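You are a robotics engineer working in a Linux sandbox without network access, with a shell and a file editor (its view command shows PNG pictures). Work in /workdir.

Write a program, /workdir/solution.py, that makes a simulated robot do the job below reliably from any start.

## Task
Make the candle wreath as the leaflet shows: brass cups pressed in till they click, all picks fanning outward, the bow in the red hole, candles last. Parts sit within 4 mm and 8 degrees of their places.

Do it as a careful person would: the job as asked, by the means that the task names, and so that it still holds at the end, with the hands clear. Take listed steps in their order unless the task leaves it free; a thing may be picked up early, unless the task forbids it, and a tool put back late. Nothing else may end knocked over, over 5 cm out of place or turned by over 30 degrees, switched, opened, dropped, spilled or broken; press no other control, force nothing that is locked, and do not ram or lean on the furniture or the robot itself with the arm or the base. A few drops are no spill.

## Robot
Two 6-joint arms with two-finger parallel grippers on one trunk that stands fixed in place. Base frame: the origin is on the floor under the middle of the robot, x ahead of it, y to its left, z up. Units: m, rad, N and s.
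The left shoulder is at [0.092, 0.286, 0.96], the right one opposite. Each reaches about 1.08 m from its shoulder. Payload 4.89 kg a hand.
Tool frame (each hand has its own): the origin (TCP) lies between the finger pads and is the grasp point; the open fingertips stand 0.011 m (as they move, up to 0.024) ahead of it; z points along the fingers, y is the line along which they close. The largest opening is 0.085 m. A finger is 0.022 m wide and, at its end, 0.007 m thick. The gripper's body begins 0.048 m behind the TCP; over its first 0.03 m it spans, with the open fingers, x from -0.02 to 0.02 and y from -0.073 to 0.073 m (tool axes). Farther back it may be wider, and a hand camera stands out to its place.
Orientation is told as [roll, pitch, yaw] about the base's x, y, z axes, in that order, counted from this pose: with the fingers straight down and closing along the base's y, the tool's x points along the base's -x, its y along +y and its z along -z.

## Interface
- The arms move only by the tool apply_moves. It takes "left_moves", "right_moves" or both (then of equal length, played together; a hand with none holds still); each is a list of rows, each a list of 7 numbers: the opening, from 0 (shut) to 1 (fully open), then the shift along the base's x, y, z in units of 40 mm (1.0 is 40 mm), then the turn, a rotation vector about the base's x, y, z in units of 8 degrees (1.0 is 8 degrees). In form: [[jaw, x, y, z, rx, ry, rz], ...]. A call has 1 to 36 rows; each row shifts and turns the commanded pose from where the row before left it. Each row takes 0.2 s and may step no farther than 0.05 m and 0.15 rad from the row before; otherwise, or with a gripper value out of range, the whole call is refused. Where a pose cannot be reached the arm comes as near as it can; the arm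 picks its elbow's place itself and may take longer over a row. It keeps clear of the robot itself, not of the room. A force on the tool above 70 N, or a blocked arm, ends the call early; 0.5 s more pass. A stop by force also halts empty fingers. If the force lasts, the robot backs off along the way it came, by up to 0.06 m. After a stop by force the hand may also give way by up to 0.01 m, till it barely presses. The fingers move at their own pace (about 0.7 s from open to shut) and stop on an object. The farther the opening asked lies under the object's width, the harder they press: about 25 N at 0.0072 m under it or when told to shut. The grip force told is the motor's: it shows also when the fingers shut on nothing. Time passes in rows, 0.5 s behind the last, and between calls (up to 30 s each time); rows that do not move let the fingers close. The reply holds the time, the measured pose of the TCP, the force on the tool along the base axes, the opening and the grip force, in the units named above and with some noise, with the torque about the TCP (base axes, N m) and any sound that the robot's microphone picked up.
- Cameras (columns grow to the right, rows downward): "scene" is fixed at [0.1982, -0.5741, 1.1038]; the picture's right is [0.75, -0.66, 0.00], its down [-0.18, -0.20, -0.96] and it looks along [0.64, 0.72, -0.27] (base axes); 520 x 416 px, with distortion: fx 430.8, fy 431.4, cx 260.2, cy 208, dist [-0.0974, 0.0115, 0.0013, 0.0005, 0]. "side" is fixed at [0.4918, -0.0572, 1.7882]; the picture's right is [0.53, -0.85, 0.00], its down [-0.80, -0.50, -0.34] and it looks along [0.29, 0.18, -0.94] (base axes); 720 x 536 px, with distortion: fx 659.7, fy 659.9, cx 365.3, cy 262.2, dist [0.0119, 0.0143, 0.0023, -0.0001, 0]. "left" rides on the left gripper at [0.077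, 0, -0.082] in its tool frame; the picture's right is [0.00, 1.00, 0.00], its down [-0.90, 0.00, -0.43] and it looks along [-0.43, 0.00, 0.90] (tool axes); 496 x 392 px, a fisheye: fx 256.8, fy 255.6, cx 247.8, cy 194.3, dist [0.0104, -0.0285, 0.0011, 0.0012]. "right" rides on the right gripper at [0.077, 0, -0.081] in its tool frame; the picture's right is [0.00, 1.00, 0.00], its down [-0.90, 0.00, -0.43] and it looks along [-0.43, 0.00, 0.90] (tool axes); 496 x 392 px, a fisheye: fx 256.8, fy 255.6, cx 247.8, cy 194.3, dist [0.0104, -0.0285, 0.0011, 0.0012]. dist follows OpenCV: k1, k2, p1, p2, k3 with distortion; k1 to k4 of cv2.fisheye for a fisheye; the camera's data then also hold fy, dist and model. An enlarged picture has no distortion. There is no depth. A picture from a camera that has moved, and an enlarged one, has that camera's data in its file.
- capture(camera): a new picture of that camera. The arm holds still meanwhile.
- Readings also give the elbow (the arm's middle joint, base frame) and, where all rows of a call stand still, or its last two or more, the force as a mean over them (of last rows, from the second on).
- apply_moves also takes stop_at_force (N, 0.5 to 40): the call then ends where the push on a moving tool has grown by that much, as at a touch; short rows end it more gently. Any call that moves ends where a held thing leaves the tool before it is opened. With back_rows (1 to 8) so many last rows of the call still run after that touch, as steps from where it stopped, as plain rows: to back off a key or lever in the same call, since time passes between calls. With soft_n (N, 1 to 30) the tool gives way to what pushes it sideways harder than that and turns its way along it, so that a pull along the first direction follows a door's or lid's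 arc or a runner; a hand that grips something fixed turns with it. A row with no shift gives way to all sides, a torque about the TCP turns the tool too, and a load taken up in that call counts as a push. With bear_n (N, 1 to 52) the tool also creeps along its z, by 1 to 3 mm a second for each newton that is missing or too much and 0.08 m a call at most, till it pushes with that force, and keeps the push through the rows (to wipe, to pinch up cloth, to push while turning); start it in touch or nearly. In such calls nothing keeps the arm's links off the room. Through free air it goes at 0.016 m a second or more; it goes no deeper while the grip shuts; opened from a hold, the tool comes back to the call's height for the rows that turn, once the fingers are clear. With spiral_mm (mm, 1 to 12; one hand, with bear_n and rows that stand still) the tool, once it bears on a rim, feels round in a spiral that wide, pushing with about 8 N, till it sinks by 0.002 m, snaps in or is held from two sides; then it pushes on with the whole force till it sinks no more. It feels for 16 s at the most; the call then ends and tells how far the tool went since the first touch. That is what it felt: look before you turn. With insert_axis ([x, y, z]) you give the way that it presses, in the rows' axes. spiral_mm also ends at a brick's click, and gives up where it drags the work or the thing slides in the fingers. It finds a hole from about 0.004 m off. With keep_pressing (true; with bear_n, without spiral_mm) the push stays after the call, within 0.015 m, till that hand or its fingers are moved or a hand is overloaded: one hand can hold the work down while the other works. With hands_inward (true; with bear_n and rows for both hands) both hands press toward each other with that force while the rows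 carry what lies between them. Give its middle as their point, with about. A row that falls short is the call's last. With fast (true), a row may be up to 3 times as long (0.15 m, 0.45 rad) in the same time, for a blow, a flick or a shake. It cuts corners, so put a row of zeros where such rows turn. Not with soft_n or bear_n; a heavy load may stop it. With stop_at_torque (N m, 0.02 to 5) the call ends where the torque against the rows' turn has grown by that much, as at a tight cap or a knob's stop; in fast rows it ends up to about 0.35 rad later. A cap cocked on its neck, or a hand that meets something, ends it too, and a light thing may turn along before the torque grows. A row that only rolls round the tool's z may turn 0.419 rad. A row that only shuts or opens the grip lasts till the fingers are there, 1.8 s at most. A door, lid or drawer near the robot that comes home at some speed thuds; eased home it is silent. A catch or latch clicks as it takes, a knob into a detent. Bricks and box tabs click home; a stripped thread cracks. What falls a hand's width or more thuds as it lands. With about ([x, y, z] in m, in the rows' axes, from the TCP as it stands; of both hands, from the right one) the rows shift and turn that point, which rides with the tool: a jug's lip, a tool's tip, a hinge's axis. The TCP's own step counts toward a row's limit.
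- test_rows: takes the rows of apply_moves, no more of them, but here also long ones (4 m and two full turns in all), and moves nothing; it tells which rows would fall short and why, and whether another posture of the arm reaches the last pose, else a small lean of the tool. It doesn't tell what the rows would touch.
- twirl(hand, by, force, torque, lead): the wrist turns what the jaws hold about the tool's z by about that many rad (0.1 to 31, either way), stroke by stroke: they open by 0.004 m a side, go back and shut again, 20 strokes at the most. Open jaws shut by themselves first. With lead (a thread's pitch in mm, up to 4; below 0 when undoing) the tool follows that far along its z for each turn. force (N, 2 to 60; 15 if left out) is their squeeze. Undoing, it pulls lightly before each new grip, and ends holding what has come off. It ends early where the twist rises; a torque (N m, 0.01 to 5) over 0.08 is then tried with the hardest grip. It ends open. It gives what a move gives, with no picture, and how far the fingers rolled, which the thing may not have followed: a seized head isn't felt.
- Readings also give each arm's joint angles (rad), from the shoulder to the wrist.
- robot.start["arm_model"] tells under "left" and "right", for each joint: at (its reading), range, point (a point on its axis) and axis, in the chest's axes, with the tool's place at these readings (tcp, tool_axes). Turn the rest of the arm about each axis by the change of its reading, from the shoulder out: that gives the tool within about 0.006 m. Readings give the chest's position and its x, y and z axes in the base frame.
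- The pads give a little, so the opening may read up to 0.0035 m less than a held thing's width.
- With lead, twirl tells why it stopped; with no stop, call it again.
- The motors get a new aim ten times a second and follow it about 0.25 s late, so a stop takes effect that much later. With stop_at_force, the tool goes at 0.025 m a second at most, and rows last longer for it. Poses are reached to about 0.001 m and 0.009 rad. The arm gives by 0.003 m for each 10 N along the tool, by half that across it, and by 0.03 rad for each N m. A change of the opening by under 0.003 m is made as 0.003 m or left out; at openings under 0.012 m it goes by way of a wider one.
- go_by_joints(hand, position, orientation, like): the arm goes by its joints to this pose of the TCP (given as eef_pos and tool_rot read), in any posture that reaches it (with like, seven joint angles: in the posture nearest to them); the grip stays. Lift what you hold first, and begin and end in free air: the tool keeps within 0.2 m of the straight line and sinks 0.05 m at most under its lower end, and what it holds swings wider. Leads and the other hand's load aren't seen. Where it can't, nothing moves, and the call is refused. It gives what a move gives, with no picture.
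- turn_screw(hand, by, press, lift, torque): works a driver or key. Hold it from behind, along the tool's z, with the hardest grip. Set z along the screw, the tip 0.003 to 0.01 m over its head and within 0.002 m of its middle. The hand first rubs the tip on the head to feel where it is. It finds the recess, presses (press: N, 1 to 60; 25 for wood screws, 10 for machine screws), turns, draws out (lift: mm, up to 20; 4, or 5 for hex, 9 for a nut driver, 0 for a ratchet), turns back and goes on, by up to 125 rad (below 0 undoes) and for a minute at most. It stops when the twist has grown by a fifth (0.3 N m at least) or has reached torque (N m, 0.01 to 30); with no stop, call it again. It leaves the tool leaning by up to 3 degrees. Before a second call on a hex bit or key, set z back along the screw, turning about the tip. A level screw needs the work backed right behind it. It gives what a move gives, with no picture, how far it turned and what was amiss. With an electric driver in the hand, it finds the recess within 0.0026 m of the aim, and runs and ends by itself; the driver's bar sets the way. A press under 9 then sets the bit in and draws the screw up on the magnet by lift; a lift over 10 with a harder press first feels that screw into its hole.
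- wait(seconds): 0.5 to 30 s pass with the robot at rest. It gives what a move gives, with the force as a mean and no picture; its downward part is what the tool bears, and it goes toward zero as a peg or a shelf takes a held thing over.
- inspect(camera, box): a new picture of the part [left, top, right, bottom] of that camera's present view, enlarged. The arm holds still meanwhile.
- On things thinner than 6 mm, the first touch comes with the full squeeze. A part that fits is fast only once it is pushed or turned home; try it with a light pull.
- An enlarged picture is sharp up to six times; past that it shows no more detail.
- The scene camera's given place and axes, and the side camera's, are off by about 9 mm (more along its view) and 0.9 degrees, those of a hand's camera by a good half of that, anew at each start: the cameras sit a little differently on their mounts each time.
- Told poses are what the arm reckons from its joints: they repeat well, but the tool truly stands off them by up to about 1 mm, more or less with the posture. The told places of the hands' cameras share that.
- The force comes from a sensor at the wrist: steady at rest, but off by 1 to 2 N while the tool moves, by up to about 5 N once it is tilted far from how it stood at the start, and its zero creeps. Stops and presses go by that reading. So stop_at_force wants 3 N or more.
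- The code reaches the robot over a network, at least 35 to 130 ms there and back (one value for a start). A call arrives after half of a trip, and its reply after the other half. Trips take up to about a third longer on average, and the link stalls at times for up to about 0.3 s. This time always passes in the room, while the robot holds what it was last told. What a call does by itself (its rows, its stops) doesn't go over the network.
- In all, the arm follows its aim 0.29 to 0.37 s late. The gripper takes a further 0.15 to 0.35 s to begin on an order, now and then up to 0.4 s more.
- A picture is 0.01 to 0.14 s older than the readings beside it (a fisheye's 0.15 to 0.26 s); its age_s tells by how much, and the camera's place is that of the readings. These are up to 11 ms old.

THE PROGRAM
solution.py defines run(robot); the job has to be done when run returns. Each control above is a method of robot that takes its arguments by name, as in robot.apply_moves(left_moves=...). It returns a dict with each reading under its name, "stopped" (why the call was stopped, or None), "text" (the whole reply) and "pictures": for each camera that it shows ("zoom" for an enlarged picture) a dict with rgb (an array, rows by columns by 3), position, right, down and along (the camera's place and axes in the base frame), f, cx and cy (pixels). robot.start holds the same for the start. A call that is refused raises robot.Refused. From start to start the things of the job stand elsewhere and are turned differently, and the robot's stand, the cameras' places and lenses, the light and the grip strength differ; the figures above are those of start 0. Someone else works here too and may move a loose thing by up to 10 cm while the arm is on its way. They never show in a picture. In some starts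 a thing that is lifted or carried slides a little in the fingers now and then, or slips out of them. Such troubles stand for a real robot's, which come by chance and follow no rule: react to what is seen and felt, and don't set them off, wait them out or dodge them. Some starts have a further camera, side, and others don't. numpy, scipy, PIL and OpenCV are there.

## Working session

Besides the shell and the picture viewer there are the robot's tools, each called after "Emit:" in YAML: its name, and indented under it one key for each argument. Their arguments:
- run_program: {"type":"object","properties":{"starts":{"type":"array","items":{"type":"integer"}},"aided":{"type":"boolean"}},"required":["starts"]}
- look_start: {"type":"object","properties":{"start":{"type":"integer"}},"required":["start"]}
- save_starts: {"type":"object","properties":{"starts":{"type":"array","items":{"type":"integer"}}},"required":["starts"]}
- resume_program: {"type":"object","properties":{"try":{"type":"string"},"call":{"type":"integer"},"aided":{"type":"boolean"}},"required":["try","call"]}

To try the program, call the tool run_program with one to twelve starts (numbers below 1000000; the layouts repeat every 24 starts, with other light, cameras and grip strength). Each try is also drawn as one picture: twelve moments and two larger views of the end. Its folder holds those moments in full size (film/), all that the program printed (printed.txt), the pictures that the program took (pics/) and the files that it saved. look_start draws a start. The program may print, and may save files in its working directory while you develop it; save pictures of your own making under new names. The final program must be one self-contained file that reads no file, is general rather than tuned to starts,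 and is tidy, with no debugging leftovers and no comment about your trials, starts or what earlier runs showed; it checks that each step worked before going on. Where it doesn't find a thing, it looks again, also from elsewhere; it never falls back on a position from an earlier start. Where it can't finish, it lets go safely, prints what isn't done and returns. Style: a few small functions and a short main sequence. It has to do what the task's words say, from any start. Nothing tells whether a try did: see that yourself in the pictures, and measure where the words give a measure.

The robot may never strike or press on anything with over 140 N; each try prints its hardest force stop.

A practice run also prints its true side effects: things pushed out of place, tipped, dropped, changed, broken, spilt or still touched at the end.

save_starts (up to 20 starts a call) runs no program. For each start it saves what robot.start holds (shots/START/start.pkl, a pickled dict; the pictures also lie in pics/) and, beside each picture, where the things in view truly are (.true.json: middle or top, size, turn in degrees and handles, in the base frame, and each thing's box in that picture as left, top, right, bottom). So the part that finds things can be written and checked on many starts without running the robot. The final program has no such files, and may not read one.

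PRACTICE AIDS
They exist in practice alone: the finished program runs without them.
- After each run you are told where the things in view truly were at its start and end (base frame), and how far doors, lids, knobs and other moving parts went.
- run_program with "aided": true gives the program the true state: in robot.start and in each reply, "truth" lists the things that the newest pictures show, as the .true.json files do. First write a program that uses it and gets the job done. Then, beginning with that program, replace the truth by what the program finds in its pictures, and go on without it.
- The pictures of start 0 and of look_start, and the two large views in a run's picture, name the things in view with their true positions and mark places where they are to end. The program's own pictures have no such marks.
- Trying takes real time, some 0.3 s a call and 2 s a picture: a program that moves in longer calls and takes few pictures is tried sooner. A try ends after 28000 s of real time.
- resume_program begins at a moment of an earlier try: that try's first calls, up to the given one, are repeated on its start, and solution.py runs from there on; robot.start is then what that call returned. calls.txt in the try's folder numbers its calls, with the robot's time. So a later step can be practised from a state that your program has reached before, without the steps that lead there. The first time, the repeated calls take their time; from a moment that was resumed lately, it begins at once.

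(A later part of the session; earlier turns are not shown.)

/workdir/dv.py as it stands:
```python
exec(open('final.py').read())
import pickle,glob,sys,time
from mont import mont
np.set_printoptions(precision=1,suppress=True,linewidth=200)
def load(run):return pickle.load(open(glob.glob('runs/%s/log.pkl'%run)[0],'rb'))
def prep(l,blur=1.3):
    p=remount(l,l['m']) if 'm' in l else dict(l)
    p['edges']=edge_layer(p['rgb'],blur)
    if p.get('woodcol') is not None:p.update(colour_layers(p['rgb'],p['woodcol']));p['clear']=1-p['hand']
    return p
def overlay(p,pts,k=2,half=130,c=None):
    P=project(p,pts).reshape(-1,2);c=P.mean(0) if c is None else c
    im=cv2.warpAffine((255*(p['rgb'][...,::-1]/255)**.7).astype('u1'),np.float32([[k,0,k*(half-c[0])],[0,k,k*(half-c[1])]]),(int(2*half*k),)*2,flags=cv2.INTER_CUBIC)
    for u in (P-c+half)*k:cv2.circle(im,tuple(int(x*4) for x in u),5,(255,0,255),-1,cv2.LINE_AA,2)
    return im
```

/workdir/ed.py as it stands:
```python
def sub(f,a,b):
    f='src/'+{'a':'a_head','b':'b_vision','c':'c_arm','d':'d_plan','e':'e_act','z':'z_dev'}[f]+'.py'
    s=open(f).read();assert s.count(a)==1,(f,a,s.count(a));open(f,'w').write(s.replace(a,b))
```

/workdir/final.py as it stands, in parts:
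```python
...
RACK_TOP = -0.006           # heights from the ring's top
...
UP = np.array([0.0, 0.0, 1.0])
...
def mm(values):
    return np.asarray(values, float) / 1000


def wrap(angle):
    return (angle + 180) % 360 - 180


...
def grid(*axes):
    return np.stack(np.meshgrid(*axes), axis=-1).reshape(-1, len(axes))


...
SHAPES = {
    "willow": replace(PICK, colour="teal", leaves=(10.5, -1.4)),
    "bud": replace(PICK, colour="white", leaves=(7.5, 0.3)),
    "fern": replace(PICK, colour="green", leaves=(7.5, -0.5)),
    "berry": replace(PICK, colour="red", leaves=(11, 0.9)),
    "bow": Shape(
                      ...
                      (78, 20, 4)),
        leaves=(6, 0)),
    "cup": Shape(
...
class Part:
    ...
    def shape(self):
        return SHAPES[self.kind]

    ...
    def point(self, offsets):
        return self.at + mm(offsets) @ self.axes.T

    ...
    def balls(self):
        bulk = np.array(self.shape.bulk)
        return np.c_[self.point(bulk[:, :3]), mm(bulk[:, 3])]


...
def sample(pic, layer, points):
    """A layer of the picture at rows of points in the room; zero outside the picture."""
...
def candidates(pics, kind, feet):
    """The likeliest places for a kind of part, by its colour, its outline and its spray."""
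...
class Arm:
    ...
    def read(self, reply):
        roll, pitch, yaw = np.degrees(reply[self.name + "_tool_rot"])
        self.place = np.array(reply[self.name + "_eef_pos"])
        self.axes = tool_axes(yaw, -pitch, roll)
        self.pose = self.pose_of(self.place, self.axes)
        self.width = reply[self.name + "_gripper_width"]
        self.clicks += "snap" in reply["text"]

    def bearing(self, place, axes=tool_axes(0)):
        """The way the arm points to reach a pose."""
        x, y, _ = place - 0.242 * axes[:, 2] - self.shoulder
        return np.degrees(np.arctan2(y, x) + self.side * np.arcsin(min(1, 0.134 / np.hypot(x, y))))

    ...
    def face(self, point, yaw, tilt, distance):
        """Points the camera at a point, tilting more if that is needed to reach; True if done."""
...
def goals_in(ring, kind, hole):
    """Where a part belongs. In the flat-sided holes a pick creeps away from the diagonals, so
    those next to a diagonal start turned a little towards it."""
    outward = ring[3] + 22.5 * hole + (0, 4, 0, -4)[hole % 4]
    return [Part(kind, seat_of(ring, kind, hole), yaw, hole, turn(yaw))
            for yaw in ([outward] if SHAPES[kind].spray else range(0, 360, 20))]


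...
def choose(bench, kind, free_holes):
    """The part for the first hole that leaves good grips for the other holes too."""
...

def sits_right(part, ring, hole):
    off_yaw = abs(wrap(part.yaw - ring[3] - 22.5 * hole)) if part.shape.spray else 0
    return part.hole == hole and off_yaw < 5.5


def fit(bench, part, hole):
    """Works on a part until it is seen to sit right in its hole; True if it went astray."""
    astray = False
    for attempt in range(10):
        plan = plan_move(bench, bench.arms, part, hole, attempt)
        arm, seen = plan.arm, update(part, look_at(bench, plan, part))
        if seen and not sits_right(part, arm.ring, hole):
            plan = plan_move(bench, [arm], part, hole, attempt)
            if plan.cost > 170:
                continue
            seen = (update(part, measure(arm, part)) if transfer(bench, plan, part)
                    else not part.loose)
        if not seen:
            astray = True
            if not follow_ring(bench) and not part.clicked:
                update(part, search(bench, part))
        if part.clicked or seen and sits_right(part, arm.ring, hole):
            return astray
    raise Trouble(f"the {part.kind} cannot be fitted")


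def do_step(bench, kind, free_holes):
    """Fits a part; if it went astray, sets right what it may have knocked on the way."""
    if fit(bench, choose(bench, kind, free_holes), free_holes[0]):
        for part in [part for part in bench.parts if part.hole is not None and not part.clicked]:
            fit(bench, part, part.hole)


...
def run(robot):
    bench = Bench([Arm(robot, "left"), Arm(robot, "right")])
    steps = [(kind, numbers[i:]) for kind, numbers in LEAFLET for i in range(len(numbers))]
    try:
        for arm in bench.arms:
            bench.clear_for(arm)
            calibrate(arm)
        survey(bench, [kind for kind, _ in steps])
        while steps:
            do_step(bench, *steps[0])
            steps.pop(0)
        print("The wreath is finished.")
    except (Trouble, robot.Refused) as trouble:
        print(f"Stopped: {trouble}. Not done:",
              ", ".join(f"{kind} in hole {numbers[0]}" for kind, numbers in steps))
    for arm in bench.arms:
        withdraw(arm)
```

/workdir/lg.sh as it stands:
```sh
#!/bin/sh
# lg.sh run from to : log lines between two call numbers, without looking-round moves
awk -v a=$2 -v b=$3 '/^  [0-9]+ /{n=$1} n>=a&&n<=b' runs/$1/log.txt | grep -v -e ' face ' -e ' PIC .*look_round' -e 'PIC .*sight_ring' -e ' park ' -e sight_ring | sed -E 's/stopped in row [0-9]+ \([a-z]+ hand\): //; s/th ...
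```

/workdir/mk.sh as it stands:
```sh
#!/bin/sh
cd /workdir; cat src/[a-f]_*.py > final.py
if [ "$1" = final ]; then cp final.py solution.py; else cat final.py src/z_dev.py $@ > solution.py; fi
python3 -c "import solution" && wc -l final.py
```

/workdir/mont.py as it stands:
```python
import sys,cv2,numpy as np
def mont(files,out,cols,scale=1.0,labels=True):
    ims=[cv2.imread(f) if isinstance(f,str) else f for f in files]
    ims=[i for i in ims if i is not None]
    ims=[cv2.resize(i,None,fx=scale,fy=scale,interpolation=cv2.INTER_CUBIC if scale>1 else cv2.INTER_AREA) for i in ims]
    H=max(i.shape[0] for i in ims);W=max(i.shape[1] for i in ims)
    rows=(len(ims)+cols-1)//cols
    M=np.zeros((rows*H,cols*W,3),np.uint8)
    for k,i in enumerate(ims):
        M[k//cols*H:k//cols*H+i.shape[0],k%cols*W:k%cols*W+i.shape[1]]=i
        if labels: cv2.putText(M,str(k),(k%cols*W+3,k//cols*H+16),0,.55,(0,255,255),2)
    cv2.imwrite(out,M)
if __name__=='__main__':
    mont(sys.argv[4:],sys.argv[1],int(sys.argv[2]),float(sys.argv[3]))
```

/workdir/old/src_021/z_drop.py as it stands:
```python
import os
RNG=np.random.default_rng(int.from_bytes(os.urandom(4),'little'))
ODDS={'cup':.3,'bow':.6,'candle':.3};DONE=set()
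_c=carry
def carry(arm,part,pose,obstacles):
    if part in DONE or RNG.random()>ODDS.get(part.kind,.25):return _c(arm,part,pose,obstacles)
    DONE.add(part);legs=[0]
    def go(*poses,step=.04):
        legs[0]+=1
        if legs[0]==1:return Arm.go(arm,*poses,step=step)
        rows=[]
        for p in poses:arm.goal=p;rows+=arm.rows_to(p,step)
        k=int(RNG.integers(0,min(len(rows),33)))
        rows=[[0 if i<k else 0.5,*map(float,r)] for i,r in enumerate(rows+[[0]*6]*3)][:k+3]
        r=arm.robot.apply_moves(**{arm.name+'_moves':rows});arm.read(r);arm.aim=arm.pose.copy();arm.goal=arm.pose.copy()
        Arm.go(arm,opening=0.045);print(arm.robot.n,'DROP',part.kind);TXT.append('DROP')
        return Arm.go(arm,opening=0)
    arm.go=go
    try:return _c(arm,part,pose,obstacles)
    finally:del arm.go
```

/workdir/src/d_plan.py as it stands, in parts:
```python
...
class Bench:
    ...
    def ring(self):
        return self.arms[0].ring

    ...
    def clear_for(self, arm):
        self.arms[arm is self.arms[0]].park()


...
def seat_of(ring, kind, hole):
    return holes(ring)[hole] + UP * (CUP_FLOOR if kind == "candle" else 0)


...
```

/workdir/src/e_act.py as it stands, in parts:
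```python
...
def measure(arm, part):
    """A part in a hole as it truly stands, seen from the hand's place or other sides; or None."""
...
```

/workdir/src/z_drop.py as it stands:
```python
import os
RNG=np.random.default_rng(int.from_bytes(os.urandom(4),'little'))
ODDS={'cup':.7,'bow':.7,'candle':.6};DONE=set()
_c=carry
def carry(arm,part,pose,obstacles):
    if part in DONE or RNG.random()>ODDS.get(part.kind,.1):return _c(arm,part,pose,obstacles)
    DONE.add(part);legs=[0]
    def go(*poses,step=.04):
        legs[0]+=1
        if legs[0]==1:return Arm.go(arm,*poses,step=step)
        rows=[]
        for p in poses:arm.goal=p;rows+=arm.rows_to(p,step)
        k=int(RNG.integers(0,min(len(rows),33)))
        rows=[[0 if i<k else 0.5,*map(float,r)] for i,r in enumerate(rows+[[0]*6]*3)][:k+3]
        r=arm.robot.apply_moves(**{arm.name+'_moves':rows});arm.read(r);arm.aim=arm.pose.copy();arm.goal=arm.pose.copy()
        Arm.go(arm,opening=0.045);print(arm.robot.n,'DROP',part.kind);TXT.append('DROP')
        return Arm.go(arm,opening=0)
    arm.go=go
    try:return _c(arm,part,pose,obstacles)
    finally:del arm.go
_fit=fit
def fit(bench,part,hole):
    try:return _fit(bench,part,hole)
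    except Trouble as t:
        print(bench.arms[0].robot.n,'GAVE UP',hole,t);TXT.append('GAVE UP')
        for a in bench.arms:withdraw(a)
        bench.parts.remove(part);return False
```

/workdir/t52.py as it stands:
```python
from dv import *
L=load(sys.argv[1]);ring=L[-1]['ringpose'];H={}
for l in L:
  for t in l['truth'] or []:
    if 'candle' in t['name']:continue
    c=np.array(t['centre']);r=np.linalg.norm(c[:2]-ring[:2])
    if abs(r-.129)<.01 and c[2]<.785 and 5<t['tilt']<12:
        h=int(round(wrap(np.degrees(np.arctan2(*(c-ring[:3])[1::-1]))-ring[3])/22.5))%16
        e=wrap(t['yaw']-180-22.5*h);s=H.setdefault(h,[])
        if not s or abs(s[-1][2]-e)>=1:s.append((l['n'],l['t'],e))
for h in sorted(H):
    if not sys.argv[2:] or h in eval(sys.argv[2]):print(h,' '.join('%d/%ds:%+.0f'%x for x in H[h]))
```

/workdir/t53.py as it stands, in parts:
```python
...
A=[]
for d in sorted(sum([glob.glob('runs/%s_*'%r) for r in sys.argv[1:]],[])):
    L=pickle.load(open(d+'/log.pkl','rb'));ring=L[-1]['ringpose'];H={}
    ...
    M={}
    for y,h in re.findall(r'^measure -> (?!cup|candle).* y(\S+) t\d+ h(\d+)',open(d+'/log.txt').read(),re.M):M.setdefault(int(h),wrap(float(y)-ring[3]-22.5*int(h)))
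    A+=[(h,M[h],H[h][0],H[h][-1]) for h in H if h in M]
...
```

```bash
cd /workdir && for s in 8 9 10; do python3 t52.py 024_start$s "[5,7]"; grep -E "^measure -> .* h[57] " runs/024_start$s/log.txt | sed -E 's/measure -> //; s/\(\[.*\]//; s/ s[0-9].*//' | tr '\n' ';'; echo; grep -c "^measure -> None" runs/024_start$s/log.txt; done
cat > t54.py <<'E'
from dv import *
ims=[]
for run,n in eval(sys.argv[1]):
    L=load(run);l=[l for l in L if l['n']<=n and 'measure' in l['tag']][-1];p=prep(l);ring=l['ringpose'];part=Part('bud',seat_of(ring,'bud',5),ring[3]+112.5,5)
    pts=part.point(grid(np.linspace(30,70,10),np.linspace(-28,28,15),[7.5]));w=sample(p,p['white'],pts[None])[0]>.5
    ims.append(overlay(p,pts[w],k=1,half=200))
cv2.imwrite('v/a.png',np.hstack(ims))
E
python3 t54.py "[('024_start8',1473),('024_start9',651),('024_start10',777)]"
```

```text
5 976/2060s:-2 1038/2186s:-2 1161/2443s:-4 1199/2516s:-4 1333/2838s:-6 1470/3140s:-6 1480/3161s:+2
7 1066/2245s:-4
bud y-68.2 t7 h5;bud y-68.2 t7 h5;berry y-26.4 t8 h7;bud y-69.3 t7 h5;berry y-26.0 t8 h7;bud y-72.1 t8 h5;berry y-25.2 t8 h7;bud y-73.3 t8 h5;bud y-64.4 t8 h5;berry y-25.4 t8 h7;
0
5 230/470s:+10 239/485s:+0 278/572s:-0 293/607s:+0 374/793s:+12 414/881s:+12 434/919s:-0 509/1066s:-2 559/1171s:-16 595/1266s:-8 632/1346s:-8 658/1408s:+2 697/1504s:+2 702/1525s:+0 707/1546s:-2 712/1569s:-4 718/1582s:-6 777/1731s:-8 802/1789s:+2 817/1816s:+0
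7 501/1050s:-2 509/1066s:-0 523/1094s:+0 692/1482s:+2 697/1504s:+2 702/1525s:+4 707/1546s:+6 712/1569s:+6 718/1582s:+8 817/1816s:-4
bud y-56.2 t8 h5;bud y-56.3 t7 h5;bud y-65.9 t8 h5;bud y-65.9 t8 h5;bud y-53.3 t8 h5;bud y-66.8 t7 h5;berry y-23.3 t8 h7;bud y-75.8 t8 h5;bud y-64.1 t8 h5;berry y-21.4 t8 h7;bud y-74.8 t8 h5;bud y-65.4 t8 h5;berry y-15.7 t8 h7;berry y-26.0 t8 h7;
0
5 226/453s:+2 275/570s:+0 552/1181s:-0 619/1331s:-8 721/1554s:-8 784/1711s:+2 845/1850s:+2 855/1893s:+0 866/1942s:-0
7 402/845s:-2 410/861s:-2 619/1331s:+8 721/1554s:+8 805/1760s:-6 855/1893s:-4
bud y-64.9 t8 h5;bud y-65.8 t7 h5;berry y-24.8 t8 h7;bud y-66.0 t8 h5;berry y-23.6 t8 h7;bud y-74.7 t7 h5;bud y-63.5 t7 h5;berry y-15.6 t8 h7;berry y-27.5 t7 h7;
0
```

View /workdir/v/a.png

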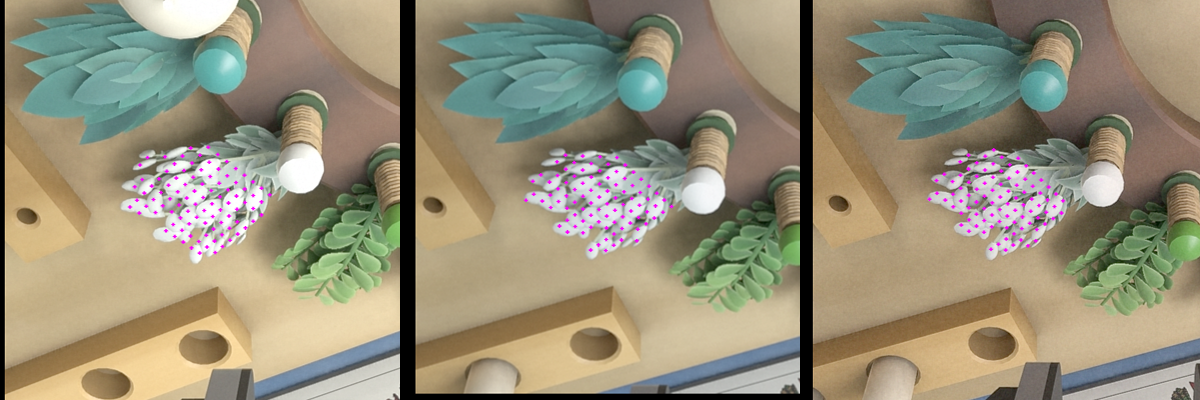

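```bash
cd /workdir && python3 - <<'E'
from ed import sub
sub('d','(0, 4, 0, -4)[hole % 4]','(0, 2, 0, -2)[hole % 4]')
sub('a','leaves=(6, 0)),','leaves=(6, 1.5)),')
sub('e','''def sits_right(part, ring, hole):
    off_yaw = abs(wrap(part.yaw - ring[3] - 22.5 * hole)) if part.shape.spray else 0
    return part.hole == hole and off_yaw < 5.5


def fit(bench, part, hole):
''','''def sits_right(part, ring, hole, slack):
    off_yaw = abs(wrap(part.yaw - ring[3] - 22.5 * hole)) if part.shape.spray else 0
    return part.hole == hole and off_yaw < slack


def fit(bench, part, hole, slack):
''')
sub('e','if seen and not sits_right(part, arm.ring, hole):','if seen and not sits_right(part, arm.ring, hole, slack):')
sub('e','seen and sits_right(part, arm.ring, hole):','seen and sits_right(part, arm.ring, hole, slack):')
sub('e','''def do_step(bench, kind, free_holes):
    """Fits a part; if it went astray, sets right what it may have knocked on the way."""
    if fit(bench, choose(bench, kind, free_holes), free_holes[0]):
        for part in [part for part in bench.parts if part.hole is not None and not part.clicked]:
            fit(bench, part, part.hole)
''','''def look_over(bench):
    """Checks the parts in the ring and sets right any that has been knocked."""
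    for part in [part for part in bench.parts if part.hole is not None and not part.clicked]:
        fit(bench, part, part.hole, slack=7)


def do_step(bench, kind, free_holes):
    astray = fit(bench, choose(bench, kind, free_holes), free_holes[0], slack=4)
    if astray:
        look_over(bench)
''')
sub('e','''            steps.pop(0)
        print("The wreath is finished.")
    except (Trouble, robot.Refused) as trouble:
        print(f"Stopped: {trouble}. Not done:",
              ", ".join(f"{kind} in hole {numbers[0]}" for kind, numbers in steps))
''','''            steps.pop(0)
        look_over(bench)
        print("The wreath is finished.")
    except (Trouble, robot.Refused) as trouble:
        left = ", ".join(f"{kind} in hole {numbers[0]}" for kind, numbers in steps)
        print(f"Stopped: {trouble}. Not done: {left or 'the last look-over'}.")
''')
E
sed -i 's/def fit(bench,part,hole):/def fit(bench,part,hole,slack):/; s/_fit(bench,part,hole)/_fit(bench,part,hole,slack)/' src/z_drop.py
./mk.sh; awk 'length>100{print FILENAME": "FNR": "length}' src/[a-e]_*.py; python3 -m pyflakes final.py 2>&1 | head
```

```text
1206 final.py
src/b_vision.py: 218: 101
src/d_plan.py: 74: 102
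python3.13: No module named pyflakes
```

Emit:
run_program:
  starts: [24,25,26,27,28,29]
  aided: true

```text
start 24: the program ran to its end; ended at 709 s after 344 calls; force stops 0; side effects: none; picture: runs/025_start24/film.png
truly, at the start (base frame, m): dinner candle middle [0.925, -0.049, 0.79], turned -90.0 degrees; dinner candle middle [0.925, -0.1, 0.79], turned -90.0 degrees; dinner candle middle [0.925, -0.151, 0.79], turned -90.0 degrees; willow pick middle [0.835, 0.476, 0.769], turned 90.0 degrees; willow pick middle [0.833, -0.225, 0.769], turned -90.0 degrees; willow pick middle [0.671, 0.475, 0.769], turned 90.0 degrees; bud pick middle [0.67, -0.226, 0.769], turned -90.0 degrees; bud pick middle [0.67, -0.105, 0.769], turned -90.0 degrees; bud pick middle [0.752, 0.355, 0.769], turned 90.0 degrees; fern pick middle [0.752, -0.106, 0.769], turned -90.0 degrees; fern pick middle [0.752, -0.225, 0.769], turned -90.0 degrees; fern pick middle [0.67, 0.356, 0.769], turned 90.0 degrees; berry pick middle [0.833, -0.106, 0.769], turned -90.0 degrees; berry pick middle [0.753, 0.476, 0.769], turned 90.0 degrees; berry pick middle [0.835, 0.356, 0.769], turned 90.0 degrees; bow pick middle [0.925, -0.236, 0.777], turned -90.0 degrees
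truly, at the end (base frame, m): dinner candle middle [0.895, 0.125, 0.818], turned -90.0 degrees; dinner candle middle [0.763, 0.212, 0.818], turned -90.0 degrees; dinner candle middle [0.764, 0.037, 0.818], turned -90.0 degrees; willow pick middle [0.709, 0.217, 0.773], turned 135.0 degrees; willow pick middle [0.799, -0.004, 0.773], turned -92.0 degrees; willow pick middle [0.92, 0.174, 0.773], turned 21.0 degrees; bud pick middle [0.849, 0.006, 0.773], turned -69.0 degrees; bud pick middle [0.681, 0.175, 0.773], turned 158.0 degrees; bud pick middle [0.891, 0.217, 0.773], turned 45.0 degrees; fern pick middle [0.681, 0.076, 0.773], turned -159.0 degrees; fern pick middle [0.892, 0.034, 0.773], turned -45.0 degrees; fern pick middle [0.849, 0.244, 0.773], turned 67.0 degrees; berry pick middle [0.708, 0.034, 0.773], turned -135.0 degrees; berry pick middle [0.919, 0.075, 0.773], turned -22.0 degrees; berry pick middle [0.8, 0.254, 0.773], turned 91.0 degrees; bow pick middle [0.672, 0.124, 0.781], turned -177.0 degrees
43 SHIFT bud [-1.  2.  3.] 3
The wreath is finished.

start 25: the program ran to its end; ended at 856 s after 423 calls; force stops 0; side effects: none; picture: runs/025_start25/film.png
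truly, at the start (base frame, m): dinner candle middle [0.925, -0.099, 0.79], turned -90.0 degrees; dinner candle middle [0.925, -0.15, 0.79], turned -90.0 degrees; dinner candle middle [0.925, -0.201, 0.79], turned -90.0 degrees; willow pick middle [0.835, 0.426, 0.769], turned 90.0 degrees; willow pick middle [0.833, -0.275, 0.769], turned -90.0 degrees; willow pick middle [0.671, 0.425, 0.769], turned 90.0 degrees; bud pick middle [0.67, -0.276, 0.769], turned -90.0 degrees; bud pick middle [0.67, -0.155, 0.769], turned -90.0 degrees; bud pick middle [0.752, 0.305, 0.769], turned 90.0 degrees; fern pick middle [0.752, -0.156, 0.769], turned -90.0 degrees; fern pick middle [0.752, -0.275, 0.769], turned -90.0 degrees; fern pick middle [0.67, 0.306, 0.769], turned 90.0 degrees; berry pick middle [0.833, -0.156, 0.769], turned -90.0 degrees; berry pick middle [0.753, 0.426, 0.769], turned 90.0 degrees; berry pick middle [0.835, 0.306, 0.769], turned 90.0 degrees; bow pick middle [0.925, -0.286, 0.777], turned -90.0 degrees
truly, at the end (base frame, m): dinner candle middle [0.763, 0.163, 0.818], turned -90.0 degrees; dinner candle middle [0.895, 0.075, 0.818], turned -130.0 degrees; dinner candle middle [0.763, -0.013, 0.818], turned -90.0 degrees; willow pick middle [0.709, 0.167, 0.773], turned 135.0 degrees; willow pick middle [0.799, -0.054, 0.773], turned -91.0 degrees; willow pick middle [0.92, 0.123, 0.773], turned 21.0 degrees; bud pick middle [0.849, -0.044, 0.773], turned -69.0 degrees; bud pick middle [0.682, 0.126, 0.773], turned 155.0 degrees; bud pick middle [0.892, 0.166, 0.773], turned 45.0 degrees; fern pick middle [0.892, -0.016, 0.773], turned -45.0 degrees; fern pick middle [0.681, 0.026, 0.773], turned -159.0 degrees; fern pick middle [0.85,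 0.193, 0.774], turned 66.0 degrees; berry pick middle [0.708, -0.015, 0.773], turned -135.0 degrees; berry pick middle [0.918, 0.024, 0.773], turned -25.0 degrees; berry pick middle [0.8, 0.204, 0.773], turned 90.0 degrees; bow pick middle [0.672, 0.074, 0.781], turned -178.0 degrees
28 SHIFT willow [-4.  4.  0.] 11
52 SHIFT fern [15. 15.  2.] 43
53 SHIFT fern [15. 15.  2.] 43
246 again fern t15 s0.35 c2 -> 1
259 again fern t8 s0.84 c1 -> 1
The wreath is finished.

start 26: the program ran to its end; ended at 846 s after 412 calls; force stops 0; side effects: none; picture: runs/025_start26/film.png
truly, at the start (base frame, m): dinner candle middle [0.925, -0.199, 0.79], turned -90.0 degrees; dinner candle middle [0.925, -0.25, 0.79], turned -90.0 degrees; dinner candle middle [0.925, -0.301, 0.79], turned -90.0 degrees; willow pick middle [0.835, 0.326, 0.769], turned 90.0 degrees; willow pick middle [0.833, -0.375, 0.769], turned -90.0 degrees; willow pick middle [0.671, 0.325, 0.769], turned 90.0 degrees; bud pick middle [0.67, -0.376, 0.769], turned -90.0 degrees; bud pick middle [0.67, -0.255, 0.769], turned -90.0 degrees; bud pick middle [0.752, 0.205, 0.769], turned 90.0 degrees; fern pick middle [0.752, -0.256, 0.769], turned -90.0 degrees; fern pick middle [0.752, -0.375, 0.769], turned -90.0 degrees; fern pick middle [0.67, 0.206, 0.769], turned 90.0 degrees; berry pick middle [0.833, -0.256, 0.769], turned -90.0 degrees; berry pick middle [0.753, 0.326, 0.769], turned 90.0 degrees; berry pick middle [0.835, 0.206, 0.769], turned 90.0 degrees; bow pick middle [0.925, -0.386, 0.777], turned -90.0 degrees
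truly, at the end (base frame, m): dinner candle middle [0.895, -0.025, 0.818], turned -70.0 degrees; dinner candle middle [0.764, -0.112, 0.818], turned -70.0 degrees; dinner candle middle [0.764, 0.063, 0.818], turned -90.0 degrees; willow pick middle [0.709, 0.066, 0.773], turned 135.0 degrees; willow pick middle [0.798, -0.154, 0.773], turned -93.0 degrees; willow pick middle [0.92, 0.023, 0.773], turned 21.0 degrees; bud pick middle [0.892, 0.066, 0.773], turned 45.0 degrees; bud pick middle [0.849, -0.144, 0.773], turned -69.0 degrees; bud pick middle [0.68, 0.022, 0.773], turned 162.0 degrees; fern pick middle [0.892, -0.116, 0.773], turned -45.0 degrees; fern pick middle [0.681, -0.074, 0.773], turned -159.0 degrees; fern pick middle [0.849, 0.094, 0.773], turned 67.0 degrees; berry pick middle [0.707, -0.115, 0.773], turned -137.0 degrees; berry pick middle [0.92, -0.074, 0.773], turned -19.0 degrees; berry pick middle [0.8, 0.104, 0.773], turned 92.0 degrees; bow pick middle [0.672, -0.025, 0.781], turned 179.0 degrees
349 again bow t8 s0.66 c10 -> 0
390 again bow t6 s0.34 c6 -> 0
The wreath is finished.

start 27: the program ran to its end; ended at 758 s after 350 calls; force stops 0; side effects: none; picture: runs/025_start27/film.png
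truly, at the start (base frame, m): dinner candle middle [0.925, -0.149, 0.79], turned -90.0 degrees; dinner candle middle [0.925, -0.2, 0.79], turned -90.0 degrees; dinner candle middle [0.925, -0.251, 0.79], turned -90.0 degrees; willow pick middle [0.835, 0.376, 0.769], turned 90.0 degrees; willow pick middle [0.833, -0.325, 0.769], turned -90.0 degrees; willow pick middle [0.671, 0.375, 0.769], turned 90.0 degrees; bud pick middle [0.67, -0.326, 0.769], turned -90.0 degrees; bud pick middle [0.67, -0.205, 0.769], turned -90.0 degrees; bud pick middle [0.752, 0.255, 0.769], turned 90.0 degrees; fern pick middle [0.752, -0.206, 0.769], turned -90.0 degrees; fern pick middle [0.752, -0.325, 0.769], turned -90.0 degrees; fern pick middle [0.67, 0.256, 0.769], turned 90.0 degrees; berry pick middle [0.833, -0.206, 0.769], turned -90.0 degrees; berry pick middle [0.753, 0.376, 0.769], turned 90.0 degrees; berry pick middle [0.835, 0.256, 0.769], turned 90.0 degrees; bow pick middle [0.925, -0.336, 0.777], turned -90.0 degrees
truly, at the end (base frame, m): dinner candle middle [0.763, 0.113, 0.818], turned -90.0 degrees; dinner candle middle [0.895, 0.025, 0.818], turned -110.0 degrees; dinner candle middle [0.764, -0.063, 0.818], turned -90.0 degrees; willow pick middle [0.709, 0.116, 0.773], turned 135.0 degrees; willow pick middle [0.8, -0.104, 0.773], turned -90.0 degrees; willow pick middle [0.919, 0.073, 0.773], turned 21.0 degrees; bud pick middle [0.891, 0.116, 0.773], turned 45.0 degrees; bud pick middle [0.849, -0.094, 0.773], turned -68.0 degrees; bud pick middle [0.68, 0.073, 0.773], turned 159.0 degrees; fern pick middle [0.892, -0.066, 0.773], turned -45.0 degrees; fern pick middle [0.681, -0.026, 0.773], turned -157.0 degrees; fern pick middle [0.849, 0.143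, 0.773], turned 67.0 degrees; berry pick middle [0.708, -0.066, 0.773], turned -135.0 degrees; berry pick middle [0.918, -0.026, 0.773], turned -25.0 degrees; berry pick middle [0.8, 0.154, 0.773], turned 90.0 degrees; bow pick middle [0.672, 0.024, 0.781], turned -179.0 degrees
The wreath is finished.

start 28: the program ran to its end; ended at 810 s after 389 calls; force stops 0; side effects: none; picture: runs/025_start28/film.png
truly, at the start (base frame, m): dinner candle middle [0.925, -0.049, 0.79], turned -90.0 degrees; dinner candle middle [0.925, -0.1, 0.79], turned -90.0 degrees; dinner candle middle [0.925, -0.151, 0.79], turned -90.0 degrees; willow pick middle [0.835, 0.476, 0.769], turned 90.0 degrees; willow pick middle [0.833, -0.225, 0.769], turned -90.0 degrees; willow pick middle [0.671, 0.475, 0.769], turned 90.0 degrees; bud pick middle [0.67, -0.226, 0.769], turned -90.0 degrees; bud pick middle [0.67, -0.105, 0.769], turned -90.0 degrees; bud pick middle [0.752, 0.355, 0.769], turned 90.0 degrees; fern pick middle [0.752, -0.106, 0.769], turned -90.0 degrees; fern pick middle [0.752, -0.225, 0.769], turned -90.0 degrees; fern pick middle [0.67, 0.356, 0.769], turned 90.0 degrees; berry pick middle [0.833, -0.106, 0.769], turned -90.0 degrees; berry pick middle [0.753, 0.476, 0.769], turned 90.0 degrees; berry pick middle [0.835, 0.356, 0.769], turned 90.0 degrees; bow pick middle [0.925, -0.236, 0.777], turned -90.0 degrees
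truly, at the end (base frame, m): dinner candle middle [0.895, 0.126, 0.818], turned -90.0 degrees; dinner candle middle [0.763, 0.212, 0.818], turned -90.0 degrees; dinner candle middle [0.763, 0.037, 0.818], turned -90.0 degrees; willow pick middle [0.709, 0.216, 0.773], turned 135.0 degrees; willow pick middle [0.8, -0.004, 0.773], turned -90.0 degrees; willow pick middle [0.919, 0.174, 0.773], turned 22.0 degrees; bud pick middle [0.849, 0.006, 0.773], turned -69.0 degrees; bud pick middle [0.681, 0.176, 0.773], turned 155.0 degrees; bud pick middle [0.891, 0.216, 0.773], turned 45.0 degrees; fern pick middle [0.68, 0.077, 0.773], turned -161.0 degrees; fern pick middle [0.891, 0.034, 0.773], turned -45.0 degrees; fern pick middle [0.849, 0.244, 0.773], turned 67.0 degrees; berry pick middle [0.708, 0.034, 0.773], turned -135.0 degrees; berry pick middle [0.919, 0.076, 0.773], turned -21.0 degrees; berry pick middle [0.799, 0.254, 0.773], turned 92.0 degrees; bow pick middle [0.672, 0.124, 0.781], turned -178.0 degrees
  106 l 225 carry [0.7579, 0.329, 0.8721] [  0.7 -14.2  94. ] F[-0.3, -0.6, 1.2] w0.0000  stopped in row 5 (left hand): the held thing left the tool; the commanded pose is now the measured o 
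143 again willow t34 s0.37 c3 -> 9
74 SHIFT berry [-1.  2. -0.] 4
The wreath is finished.

start 29: the program ran to its end; ended at 713 s after 370 calls; force stops 0; side effects: none; picture: runs/025_start29/film.png
truly, at the start (base frame, m): dinner candle middle [0.925, -0.099, 0.79], turned -90.0 degrees; dinner candle middle [0.925, -0.15, 0.79], turned -90.0 degrees; dinner candle middle [0.925, -0.201, 0.79], turned -90.0 degrees; willow pick middle [0.835, 0.426, 0.769], turned 90.0 degrees; willow pick middle [0.833, -0.275, 0.769], turned -90.0 degrees; willow pick middle [0.671, 0.425, 0.769], turned 90.0 degrees; bud pick middle [0.67, -0.276, 0.769], turned -90.0 degrees; bud pick middle [0.67, -0.155, 0.769], turned -90.0 degrees; bud pick middle [0.752, 0.305, 0.769], turned 90.0 degrees; fern pick middle [0.752, -0.156, 0.769], turned -90.0 degrees; fern pick middle [0.752, -0.275, 0.769], turned -90.0 degrees; fern pick middle [0.67, 0.306, 0.769], turned 90.0 degrees; berry pick middle [0.833, -0.156, 0.769], turned -90.0 degrees; berry pick middle [0.753, 0.426, 0.769], turned 90.0 degrees; berry pick middle [0.835, 0.306, 0.769], turned 90.0 degrees; bow pick middle [0.925, -0.286, 0.777], turned -90.0 degrees
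truly, at the end (base frame, m): dinner candle middle [0.895, 0.074, 0.818], turned -70.0 degrees; dinner candle middle [0.764, 0.163, 0.818], turned -90.0 degrees; dinner candle middle [0.763, -0.013, 0.818], turned -88.0 degrees; willow pick middle [0.709, 0.167, 0.773], turned 135.0 degrees; willow pick middle [0.798, -0.054, 0.773], turned -90.0 degrees; willow pick middle [0.919, 0.123, 0.773], turned 21.0 degrees; bud pick middle [0.848, -0.044, 0.773], turned -68.0 degrees; bud pick middle [0.681, 0.126, 0.773], turned 156.0 degrees; bud pick middle [0.892, 0.166, 0.773], turned 45.0 degrees; fern pick middle [0.891, -0.016, 0.773], turned -45.0 degrees; fern pick middle [0.681, 0.024, 0.773], turned -154.0 degrees; fern pick middle [0.85, 0.193, 0.773], turned 66.0 degrees; berry pick middle [0.707, -0.015, 0.773], turned -135.0 degrees; berry pick middle [0.917, 0.023, 0.773], turned -26.0 degrees; berry pick middle [0.8, 0.204, 0.773], turned 90.0 degrees; bow pick middle [0.672, 0.075, 0.781], turned -180.0 degrees
22 SHIFT cup [ 0.  0. -7.] 0
37 SHIFT bud [-11.   8.   1.] 27
50 SHIFT fern [-10.   3.   2.] 20
78 SHIFT candle [ 0.  0. -3.] 0
The wreath is finished.
```

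```bash
cd /workdir && python3 t52.py 025_start26 "[0]"; grep -E "^(measure|TRANSFER|find_loose).*bow|^measure -> None" runs/025_start26/log.txt | cut -c1-210; ./lg.sh 025_start26 346 362 150; grep -c "^measure -> None" runs/025*/log.txt | tr '\n' ' '; for s in 24 25 27 28 29; do grep -E "^measure -> bow.* h0" runs/025_start$s/log.txt | sed -E 's/measure -> //; s/\(\[.*\]//; s/ \(.*//' | tr '\n' ';'; python3 t52.py 025_start$s "[0]"; done
```

```text
0 272/542s:+1 356/728s:-6 401/821s:-1
measure -> bow([0.9265, -0.3536, 0.7579] y-93.3 t3 hNone s0.70) (0.1s)
TRANSFER [bow([0.9265, -0.3536, 0.7579] y-93.3 t3 hNone s0.70) plan(right c7.1 [0.926, -0.357, 0.803, 86.682, 32.5, 0.0] -> bow([0.7055, -0.023, 0.7639] y179.6 t0 h0 s0.00))]
measure -> bow([0.7051, -0.0221, 0.7639] y179.7 t8 h0 s0.68) (0.1s)
measure -> bow([0.7052, -0.0221, 0.7639] y-173.1 t8 h0 s0.66) (0.1s)
TRANSFER [bow([0.7052, -0.0221, 0.7639] y-173.1 t8 h0 s0.66) plan(right c9.6 [0.697, -0.023, 0.808, 6.864, 42.5, 0.0] -> bow([0.7055, -0.023, 0.7639] y179.6 t0 h0 s0.00))]
find_loose -> bow([0.7033, -0.0256, 0.7648] y173.0 t8 hNone s0.30) (4.9s)
find_loose -> bow([0.7047, -0.025, 0.7683] y173.7 t6 hNone s0.34) (3.5s)
TRANSFER [bow([0.7047, -0.025, 0.7683] y173.7 t6 hNone s0.34) plan(left c5.7 [0.703, -0.024, 0.813, -5.981, 15.772, -1.569] -> bow([0.7064, -0.0265, 0.767] y-180.0 t0 h0 s0.00))]
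measure -> bow([0.7057, -0.0275, 0.767] y177.8 t7 h0 s0.69) (0.1s)
  346 r 707 look_at [0.7083, -0.0234, 0.91] [ -2.1  -2.7 165.1] F[0.2, -0.7, 0.0] w0.0303   
  347 PIC 91 ['measure', 'look_at']
  349 PIC 92 ['measure', 'look_at']
measure -> bow([0.7052, -0.0221, 0.7639] y-173.1 t8 h0 s0.66) (0.1s)
TRANSFER [bow([0.7052, -0.0221, 0.7639] y-173.1 t8 h0 s0.66) plan(right c9.6 [0.697, -0.023, 0.808, 6.864, 42.5, 0.0] -> bow([0.7055, -0.023, 0.7639] 
  350 r 714 take [0.6721, -0.0261, 0.9085] [  0.1 -42.6   6.8] F[0.7, -0.3, 0.8] w0.0303   
  351 r 718 take [0.6782, -0.0247, 0.8319] [  0.3 -42.7   6.7] F[-0.4, 0.6, 2.8] w0.0307 <8N TOUCH
take -> None (0.0s)
  352 r 719 let_go [0.6769, -0.0255, 0.8315] [  0.3 -42.7   6.8] F[-0.4, 0.7, 2.8] w0.0307   
  353 r 722 let_go [0.6497, -0.0285, 0.9079] [  0.1 -42.6   6.8] F[-0.5, 0.4, 0.4] w0.0303   
runs/025_start24/log.txt:0 runs/025_start25/log.txt:0 runs/025_start26/log.txt:0 runs/025_start27/log.txt:0 runs/025_start28/log.txt:0 runs/025_start29/log.txt:0 bow y-178.1 t7 h0 s0.61);bow y-178.5 t8 h0 s0.70);0 262/544s:+3
bow y-178.7 t7 h0 s0.61);bow y-178.9 t8 h0 s0.68);0 343/698s:+2
bow y-179.6 t8 h0 s0.60);bow y-179.8 t7 h0 s0.66);0 264/558s:+1
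bow y-179.4 t8 h0 s0.64);bow y-179.5 t7 h0 s0.68);0 308/643s:+2
bow y178.8 t8 h0 s0.62);bow y178.3 t8 h0 s0.68);0 288/551s:+0
```

```bash
cd /workdir && python3 - <<'E'
from ed import sub
sub('e','''    """Checks the parts in the ring and sets right any that has been knocked."""
    for part in [part for part in bench.parts if part.hole is not None and not part.clicked]:
        fit(bench, part, part.hole, slack=7)
''','''    """Checks the parts in the ring from above and attends to any that seems knocked."""
    arm = bench.arms[0]
    placed = [part for part in bench.parts if part.hole is not None and not part.clicked]
    for part in sorted(placed, key=lambda part: part.hole):
        bench.clear_for(arm)
        seen = arm.face(part.at, arm.bearing(part.at), 0, 0.25) and measure(arm, part)
        if not (seen and sits_right(seen, arm.ring, part.hole, slack=7)):
            fit(bench, part, part.hole, slack=7)
''')
sub('d','(0, 2, 0, -2)[hole % 4]','(0, 2.5, 0, -2.5)[hole % 4]')
sub('b','''    matches = [part for kind in set(wanted)
               for part in candidates(pics, kind, cells + UP * (RACK_TOP - mm(SHAPES[kind].socket)))]
''','''    matches = [part for kind in set(wanted) for part
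               in candidates(pics, kind, cells + UP * (RACK_TOP - mm(SHAPES[kind].socket)))]
''')
sub('d','''    least = (cdist(places, balls[:, :3]) - balls[:, 3] - radii[:, None])[:, ~on_axis].min(initial=gap)
''','''    own_gaps = cdist(places, balls[:, :3]) - balls[:, 3] - radii[:, None]
    least = own_gaps[:, ~on_axis].min(initial=gap)
''')
E
cat > t55.py <<'E'
from dv import *
import re
for d in sorted(glob.glob('runs/%s_*'%sys.argv[1])):
    L=pickle.load(open(d+'/log.pkl','rb'));ring=L[-1]['ringpose'];T={}
    for l in L:
      for t in l['truth'] or []:
        c=np.array(t['centre'])
        if 'candle' not in t['name'] and abs(np.linalg.norm(c[:2]-ring[:2])-.129)<.01 and c[2]<.785:
            h=int(round(wrap(np.degrees(np.arctan2(*(c-ring[:3])[1::-1]))-ring[3])/22.5))%16;T[h]=t['yaw']
    txt=open(d+'/log.txt').read();txt=txt[txt.rindex('TRANSFER'):].split('fit ->',1)[1]
    print(d[5:],'None',txt.count('measure -> None'),'fits',txt.count('fit ->'),'views',txt.count(' PIC '),' '.join('%s:%+.0f/%+.0f'%(h,wrap(T[int(h)]-180-22.5*int(h)),wrap(float(y)-T[int(h)])) for y,h in re.findall(r'^measure -> (?!cup|candle).* y(\S+) t\d+ h(\d+)',txt,re.M)))
E
./mk.sh
```

```text
1212 final.py
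```

Emit:
run_program:
  starts: [26,30,31,32]
  aided: true

```text
start 26: the program ran to its end; ended at 678 s after 363 calls; force stops 0; side effects: none; picture: runs/026_start26/film.png
truly, at the start (base frame, m): dinner candle middle [0.925, -0.199, 0.79], turned -90.0 degrees; dinner candle middle [0.925, -0.25, 0.79], turned -90.0 degrees; dinner candle middle [0.925, -0.301, 0.79], turned -90.0 degrees; willow pick middle [0.835, 0.326, 0.769], turned 90.0 degrees; willow pick middle [0.833, -0.375, 0.769], turned -90.0 degrees; willow pick middle [0.671, 0.325, 0.769], turned 90.0 degrees; bud pick middle [0.67, -0.376, 0.769], turned -90.0 degrees; bud pick middle [0.67, -0.255, 0.769], turned -90.0 degrees; bud pick middle [0.752, 0.205, 0.769], turned 90.0 degrees; fern pick middle [0.752, -0.256, 0.769], turned -90.0 degrees; fern pick middle [0.752, -0.375, 0.769], turned -90.0 degrees; fern pick middle [0.67, 0.206, 0.769], turned 90.0 degrees; berry pick middle [0.833, -0.256, 0.769], turned -90.0 degrees; berry pick middle [0.753, 0.326, 0.769], turned 90.0 degrees; berry pick middle [0.835, 0.206, 0.769], turned 90.0 degrees; bow pick middle [0.925, -0.386, 0.777], turned -90.0 degrees
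truly, at the end (base frame, m): dinner candle middle [0.895, -0.025, 0.818], turned -50.0 degrees; dinner candle middle [0.764, -0.112, 0.818], turned -70.0 degrees; dinner candle middle [0.763, 0.063, 0.818], turned -90.0 degrees; willow pick middle [0.709, 0.066, 0.773], turned 135.0 degrees; willow pick middle [0.799, -0.154, 0.773], turned -90.0 degrees; willow pick middle [0.92, 0.024, 0.773], turned 22.0 degrees; bud pick middle [0.891, 0.066, 0.773], turned 45.0 degrees; bud pick middle [0.85, -0.144, 0.773], turned -67.0 degrees; bud pick middle [0.68, 0.023, 0.773], turned 161.0 degrees; fern pick middle [0.892, -0.116, 0.773], turned -45.0 degrees; fern pick middle [0.681, -0.076, 0.773], turned -156.0 degrees; fern pick middle [0.85, 0.094, 0.773], turned 67.0 degrees; berry pick middle [0.708, -0.115, 0.773], turned -136.0 degrees; berry pick middle [0.918, -0.076, 0.773], turned -25.0 degrees; berry pick middle [0.8, 0.104, 0.773], turned 90.0 degrees; bow pick middle [0.672, -0.025, 0.781], turned -179.0 degrees
58 SHIFT berry [0. 2. 2.] 3
59 SHIFT berry [-0.  2.  2.] 3
The wreath is finished.

start 30: the program ran to its end; ended at 666 s after 351 calls; force stops 0; side effects: none; picture: runs/026_start30/film.png
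truly, at the start (base frame, m): dinner candle middle [0.925, -0.199, 0.79], turned -90.0 degrees; dinner candle middle [0.925, -0.25, 0.79], turned -90.0 degrees; dinner candle middle [0.925, -0.301, 0.79], turned -90.0 degrees; willow pick middle [0.835, 0.326, 0.769], turned 90.0 degrees; willow pick middle [0.833, -0.375, 0.769], turned -90.0 degrees; willow pick middle [0.671, 0.325, 0.769], turned 90.0 degrees; bud pick middle [0.67, -0.376, 0.769], turned -90.0 degrees; bud pick middle [0.67, -0.255, 0.769], turned -90.0 degrees; bud pick middle [0.752, 0.205, 0.769], turned 90.0 degrees; fern pick middle [0.752, -0.256, 0.769], turned -90.0 degrees; fern pick middle [0.752, -0.375, 0.769], turned -90.0 degrees; fern pick middle [0.67, 0.206, 0.769], turned 90.0 degrees; berry pick middle [0.833, -0.256, 0.769], turned -90.0 degrees; berry pick middle [0.753, 0.326, 0.769], turned 90.0 degrees; berry pick middle [0.835, 0.206, 0.769], turned 90.0 degrees; bow pick middle [0.925, -0.386, 0.777], turned -90.0 degrees
truly, at the end (base frame, m): dinner candle middle [0.894, -0.025, 0.818], turned -70.0 degrees; dinner candle middle [0.763, -0.112, 0.818], turned -70.0 degrees; dinner candle middle [0.764, 0.063, 0.818], turned -90.0 degrees; willow pick middle [0.709, 0.067, 0.773], turned 135.0 degrees; willow pick middle [0.799, -0.154, 0.773], turned -89.0 degrees; willow pick middle [0.919, 0.024, 0.773], turned 22.0 degrees; bud pick middle [0.892, 0.066, 0.773], turned 45.0 degrees; bud pick middle [0.849, -0.144, 0.773], turned -68.0 degrees; bud pick middle [0.681, 0.026, 0.773], turned 156.0 degrees; fern pick middle [0.891, -0.116, 0.773], turned -45.0 degrees; fern pick middle [0.681, -0.075, 0.773], turned -156.0 degrees; fern pick middle [0.85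, 0.094, 0.773], turned 67.0 degrees; berry pick middle [0.708, -0.115, 0.773], turned -135.0 degrees; berry pick middle [0.919, -0.075, 0.773], turned -22.0 degrees; berry pick middle [0.8, 0.104, 0.773], turned 91.0 degrees; bow pick middle [0.672, -0.025, 0.781], turned -179.0 degrees
55 SHIFT berry [-3.  4.  2.] 9
The wreath is finished.

start 31: the program ran to its end; ended at 650 s after 341 calls; force stops 0; side effects: none; picture: runs/026_start31/film.png
truly, at the start (base frame, m): dinner candle middle [0.925, -0.149, 0.79], turned -90.0 degrees; dinner candle middle [0.925, -0.2, 0.79], turned -90.0 degrees; dinner candle middle [0.925, -0.251, 0.79], turned -90.0 degrees; willow pick middle [0.835, 0.376, 0.769], turned 90.0 degrees; willow pick middle [0.833, -0.325, 0.769], turned -90.0 degrees; willow pick middle [0.671, 0.375, 0.769], turned 90.0 degrees; bud pick middle [0.67, -0.326, 0.769], turned -90.0 degrees; bud pick middle [0.67, -0.205, 0.769], turned -90.0 degrees; bud pick middle [0.752, 0.255, 0.769], turned 90.0 degrees; fern pick middle [0.752, -0.206, 0.769], turned -90.0 degrees; fern pick middle [0.752, -0.325, 0.769], turned -90.0 degrees; fern pick middle [0.67, 0.256, 0.769], turned 90.0 degrees; berry pick middle [0.833, -0.206, 0.769], turned -90.0 degrees; berry pick middle [0.753, 0.376, 0.769], turned 90.0 degrees; berry pick middle [0.835, 0.256, 0.769], turned 90.0 degrees; bow pick middle [0.925, -0.336, 0.777], turned -90.0 degrees
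truly, at the end (base frame, m): dinner candle middle [0.763, 0.113, 0.818], turned -90.0 degrees; dinner candle middle [0.895, 0.024, 0.818], turned -110.0 degrees; dinner candle middle [0.764, -0.063, 0.818], turned -90.0 degrees; willow pick middle [0.709, 0.117, 0.773], turned 135.0 degrees; willow pick middle [0.799, -0.104, 0.773], turned -91.0 degrees; willow pick middle [0.919, 0.075, 0.773], turned 24.0 degrees; bud pick middle [0.848, -0.094, 0.773], turned -69.0 degrees; bud pick middle [0.681, 0.075, 0.773], turned 158.0 degrees; bud pick middle [0.891, 0.116, 0.773], turned 45.0 degrees; fern pick middle [0.892, -0.066, 0.773], turned -45.0 degrees; fern pick middle [0.681, -0.025, 0.773], turned -156.0 degrees; fern pick middle [0.85, 0.143, 0.774], turned 66.0 degrees; berry pick middle [0.708, -0.066, 0.773], turned -135.0 degrees; berry pick middle [0.919, -0.026, 0.773], turned -24.0 degrees; berry pick middle [0.8, 0.154, 0.773], turned 90.0 degrees; bow pick middle [0.672, 0.025, 0.781], turned -179.0 degrees
19 SHIFT cup [ 0.  0. -5.] 0
31 SHIFT willow [-3.  2.  1.] 7
55 SHIFT berry [-2.  2.  0.] 5
The wreath is finished.

start 32: the program ran to its end; ended at 664 s after 347 calls; force stops 0; side effects: none; picture: runs/026_start32/film.png
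truly, at the start (base frame, m): dinner candle middle [0.925, -0.099, 0.79], turned -90.0 degrees; dinner candle middle [0.925, -0.15, 0.79], turned -90.0 degrees; dinner candle middle [0.925, -0.201, 0.79], turned -90.0 degrees; willow pick middle [0.835, 0.426, 0.769], turned 90.0 degrees; willow pick middle [0.833, -0.275, 0.769], turned -90.0 degrees; willow pick middle [0.671, 0.425, 0.769], turned 90.0 degrees; bud pick middle [0.67, -0.276, 0.769], turned -90.0 degrees; bud pick middle [0.67, -0.155, 0.769], turned -90.0 degrees; bud pick middle [0.752, 0.305, 0.769], turned 90.0 degrees; fern pick middle [0.752, -0.156, 0.769], turned -90.0 degrees; fern pick middle [0.752, -0.275, 0.769], turned -90.0 degrees; fern pick middle [0.67, 0.306, 0.769], turned 90.0 degrees; berry pick middle [0.833, -0.156, 0.769], turned -90.0 degrees; berry pick middle [0.753, 0.426, 0.769], turned 90.0 degrees; berry pick middle [0.835, 0.306, 0.769], turned 90.0 degrees; bow pick middle [0.925, -0.286, 0.777], turned -90.0 degrees
truly, at the end (base frame, m): dinner candle middle [0.895, 0.076, 0.818], turned -50.0 degrees; dinner candle middle [0.764, -0.012, 0.818], turned -70.0 degrees; dinner candle middle [0.763, 0.163, 0.818], turned -90.0 degrees; willow pick middle [0.709, 0.166, 0.773], turned 135.0 degrees; willow pick middle [0.8, -0.054, 0.773], turned -89.0 degrees; willow pick middle [0.919, 0.126, 0.773], turned 25.0 degrees; bud pick middle [0.85, -0.044, 0.773], turned -66.0 degrees; bud pick middle [0.682, 0.126, 0.773], turned 154.0 degrees; bud pick middle [0.892, 0.166, 0.773], turned 45.0 degrees; fern pick middle [0.892, -0.016, 0.773], turned -45.0 degrees; fern pick middle [0.681, 0.025, 0.773], turned -156.0 degrees; fern pick middle [0.85, 0.194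, 0.773], turned 67.0 degrees; berry pick middle [0.708, -0.016, 0.773], turned -135.0 degrees; berry pick middle [0.919, 0.026, 0.773], turned -21.0 degrees; berry pick middle [0.8, 0.204, 0.773], turned 91.0 degrees; bow pick middle [0.672, 0.074, 0.781], turned -178.0 degrees
The wreath is finished.
```

```bash
cd /workdir && python3 t55.py 026
```

```text
026_start26 None 0 fits 0 views 18 0:+1/-0 1:+2/+1 2:-1/+0 4:+0/-0 5:+0/+0 6:+0/-0 7:-2/-0 9:-0/+0 10:+0/+0 11:-0/-0 12:+0/+0 14:+0/+1 15:+4/-0
026_start30 None 0 fits 0 views 18 0:+1/-1 1:+2/+1 2:+0/-1 4:+1/+0 5:-0/+0 6:+0/-0 7:+0/+0 9:-0/-0 10:+0/+1 11:-0/+1 12:+1/+0 14:+0/+0 15:-2/-1
026_start31 None 0 fits 0 views 17 0:+1/-0 1:+2/+1 2:+0/+0 4:-1/+0 5:-2/+1 6:+0/+0 7:-2/+1 9:+2/+1 10:+0/+0 11:-2/+2 12:+0/+0 14:+0/+1 15:+0/-1
026_start32 None 0 fits 0 views 19 0:+2/-1 1:+2/+0 2:+0/+0 4:+1/-1 5:+2/+0 6:+0/-0 7:+2/+0 9:+2/+1 10:+0/+0 11:-0/+1 12:+1/-0 14:+0/+1 15:-4/+0
```

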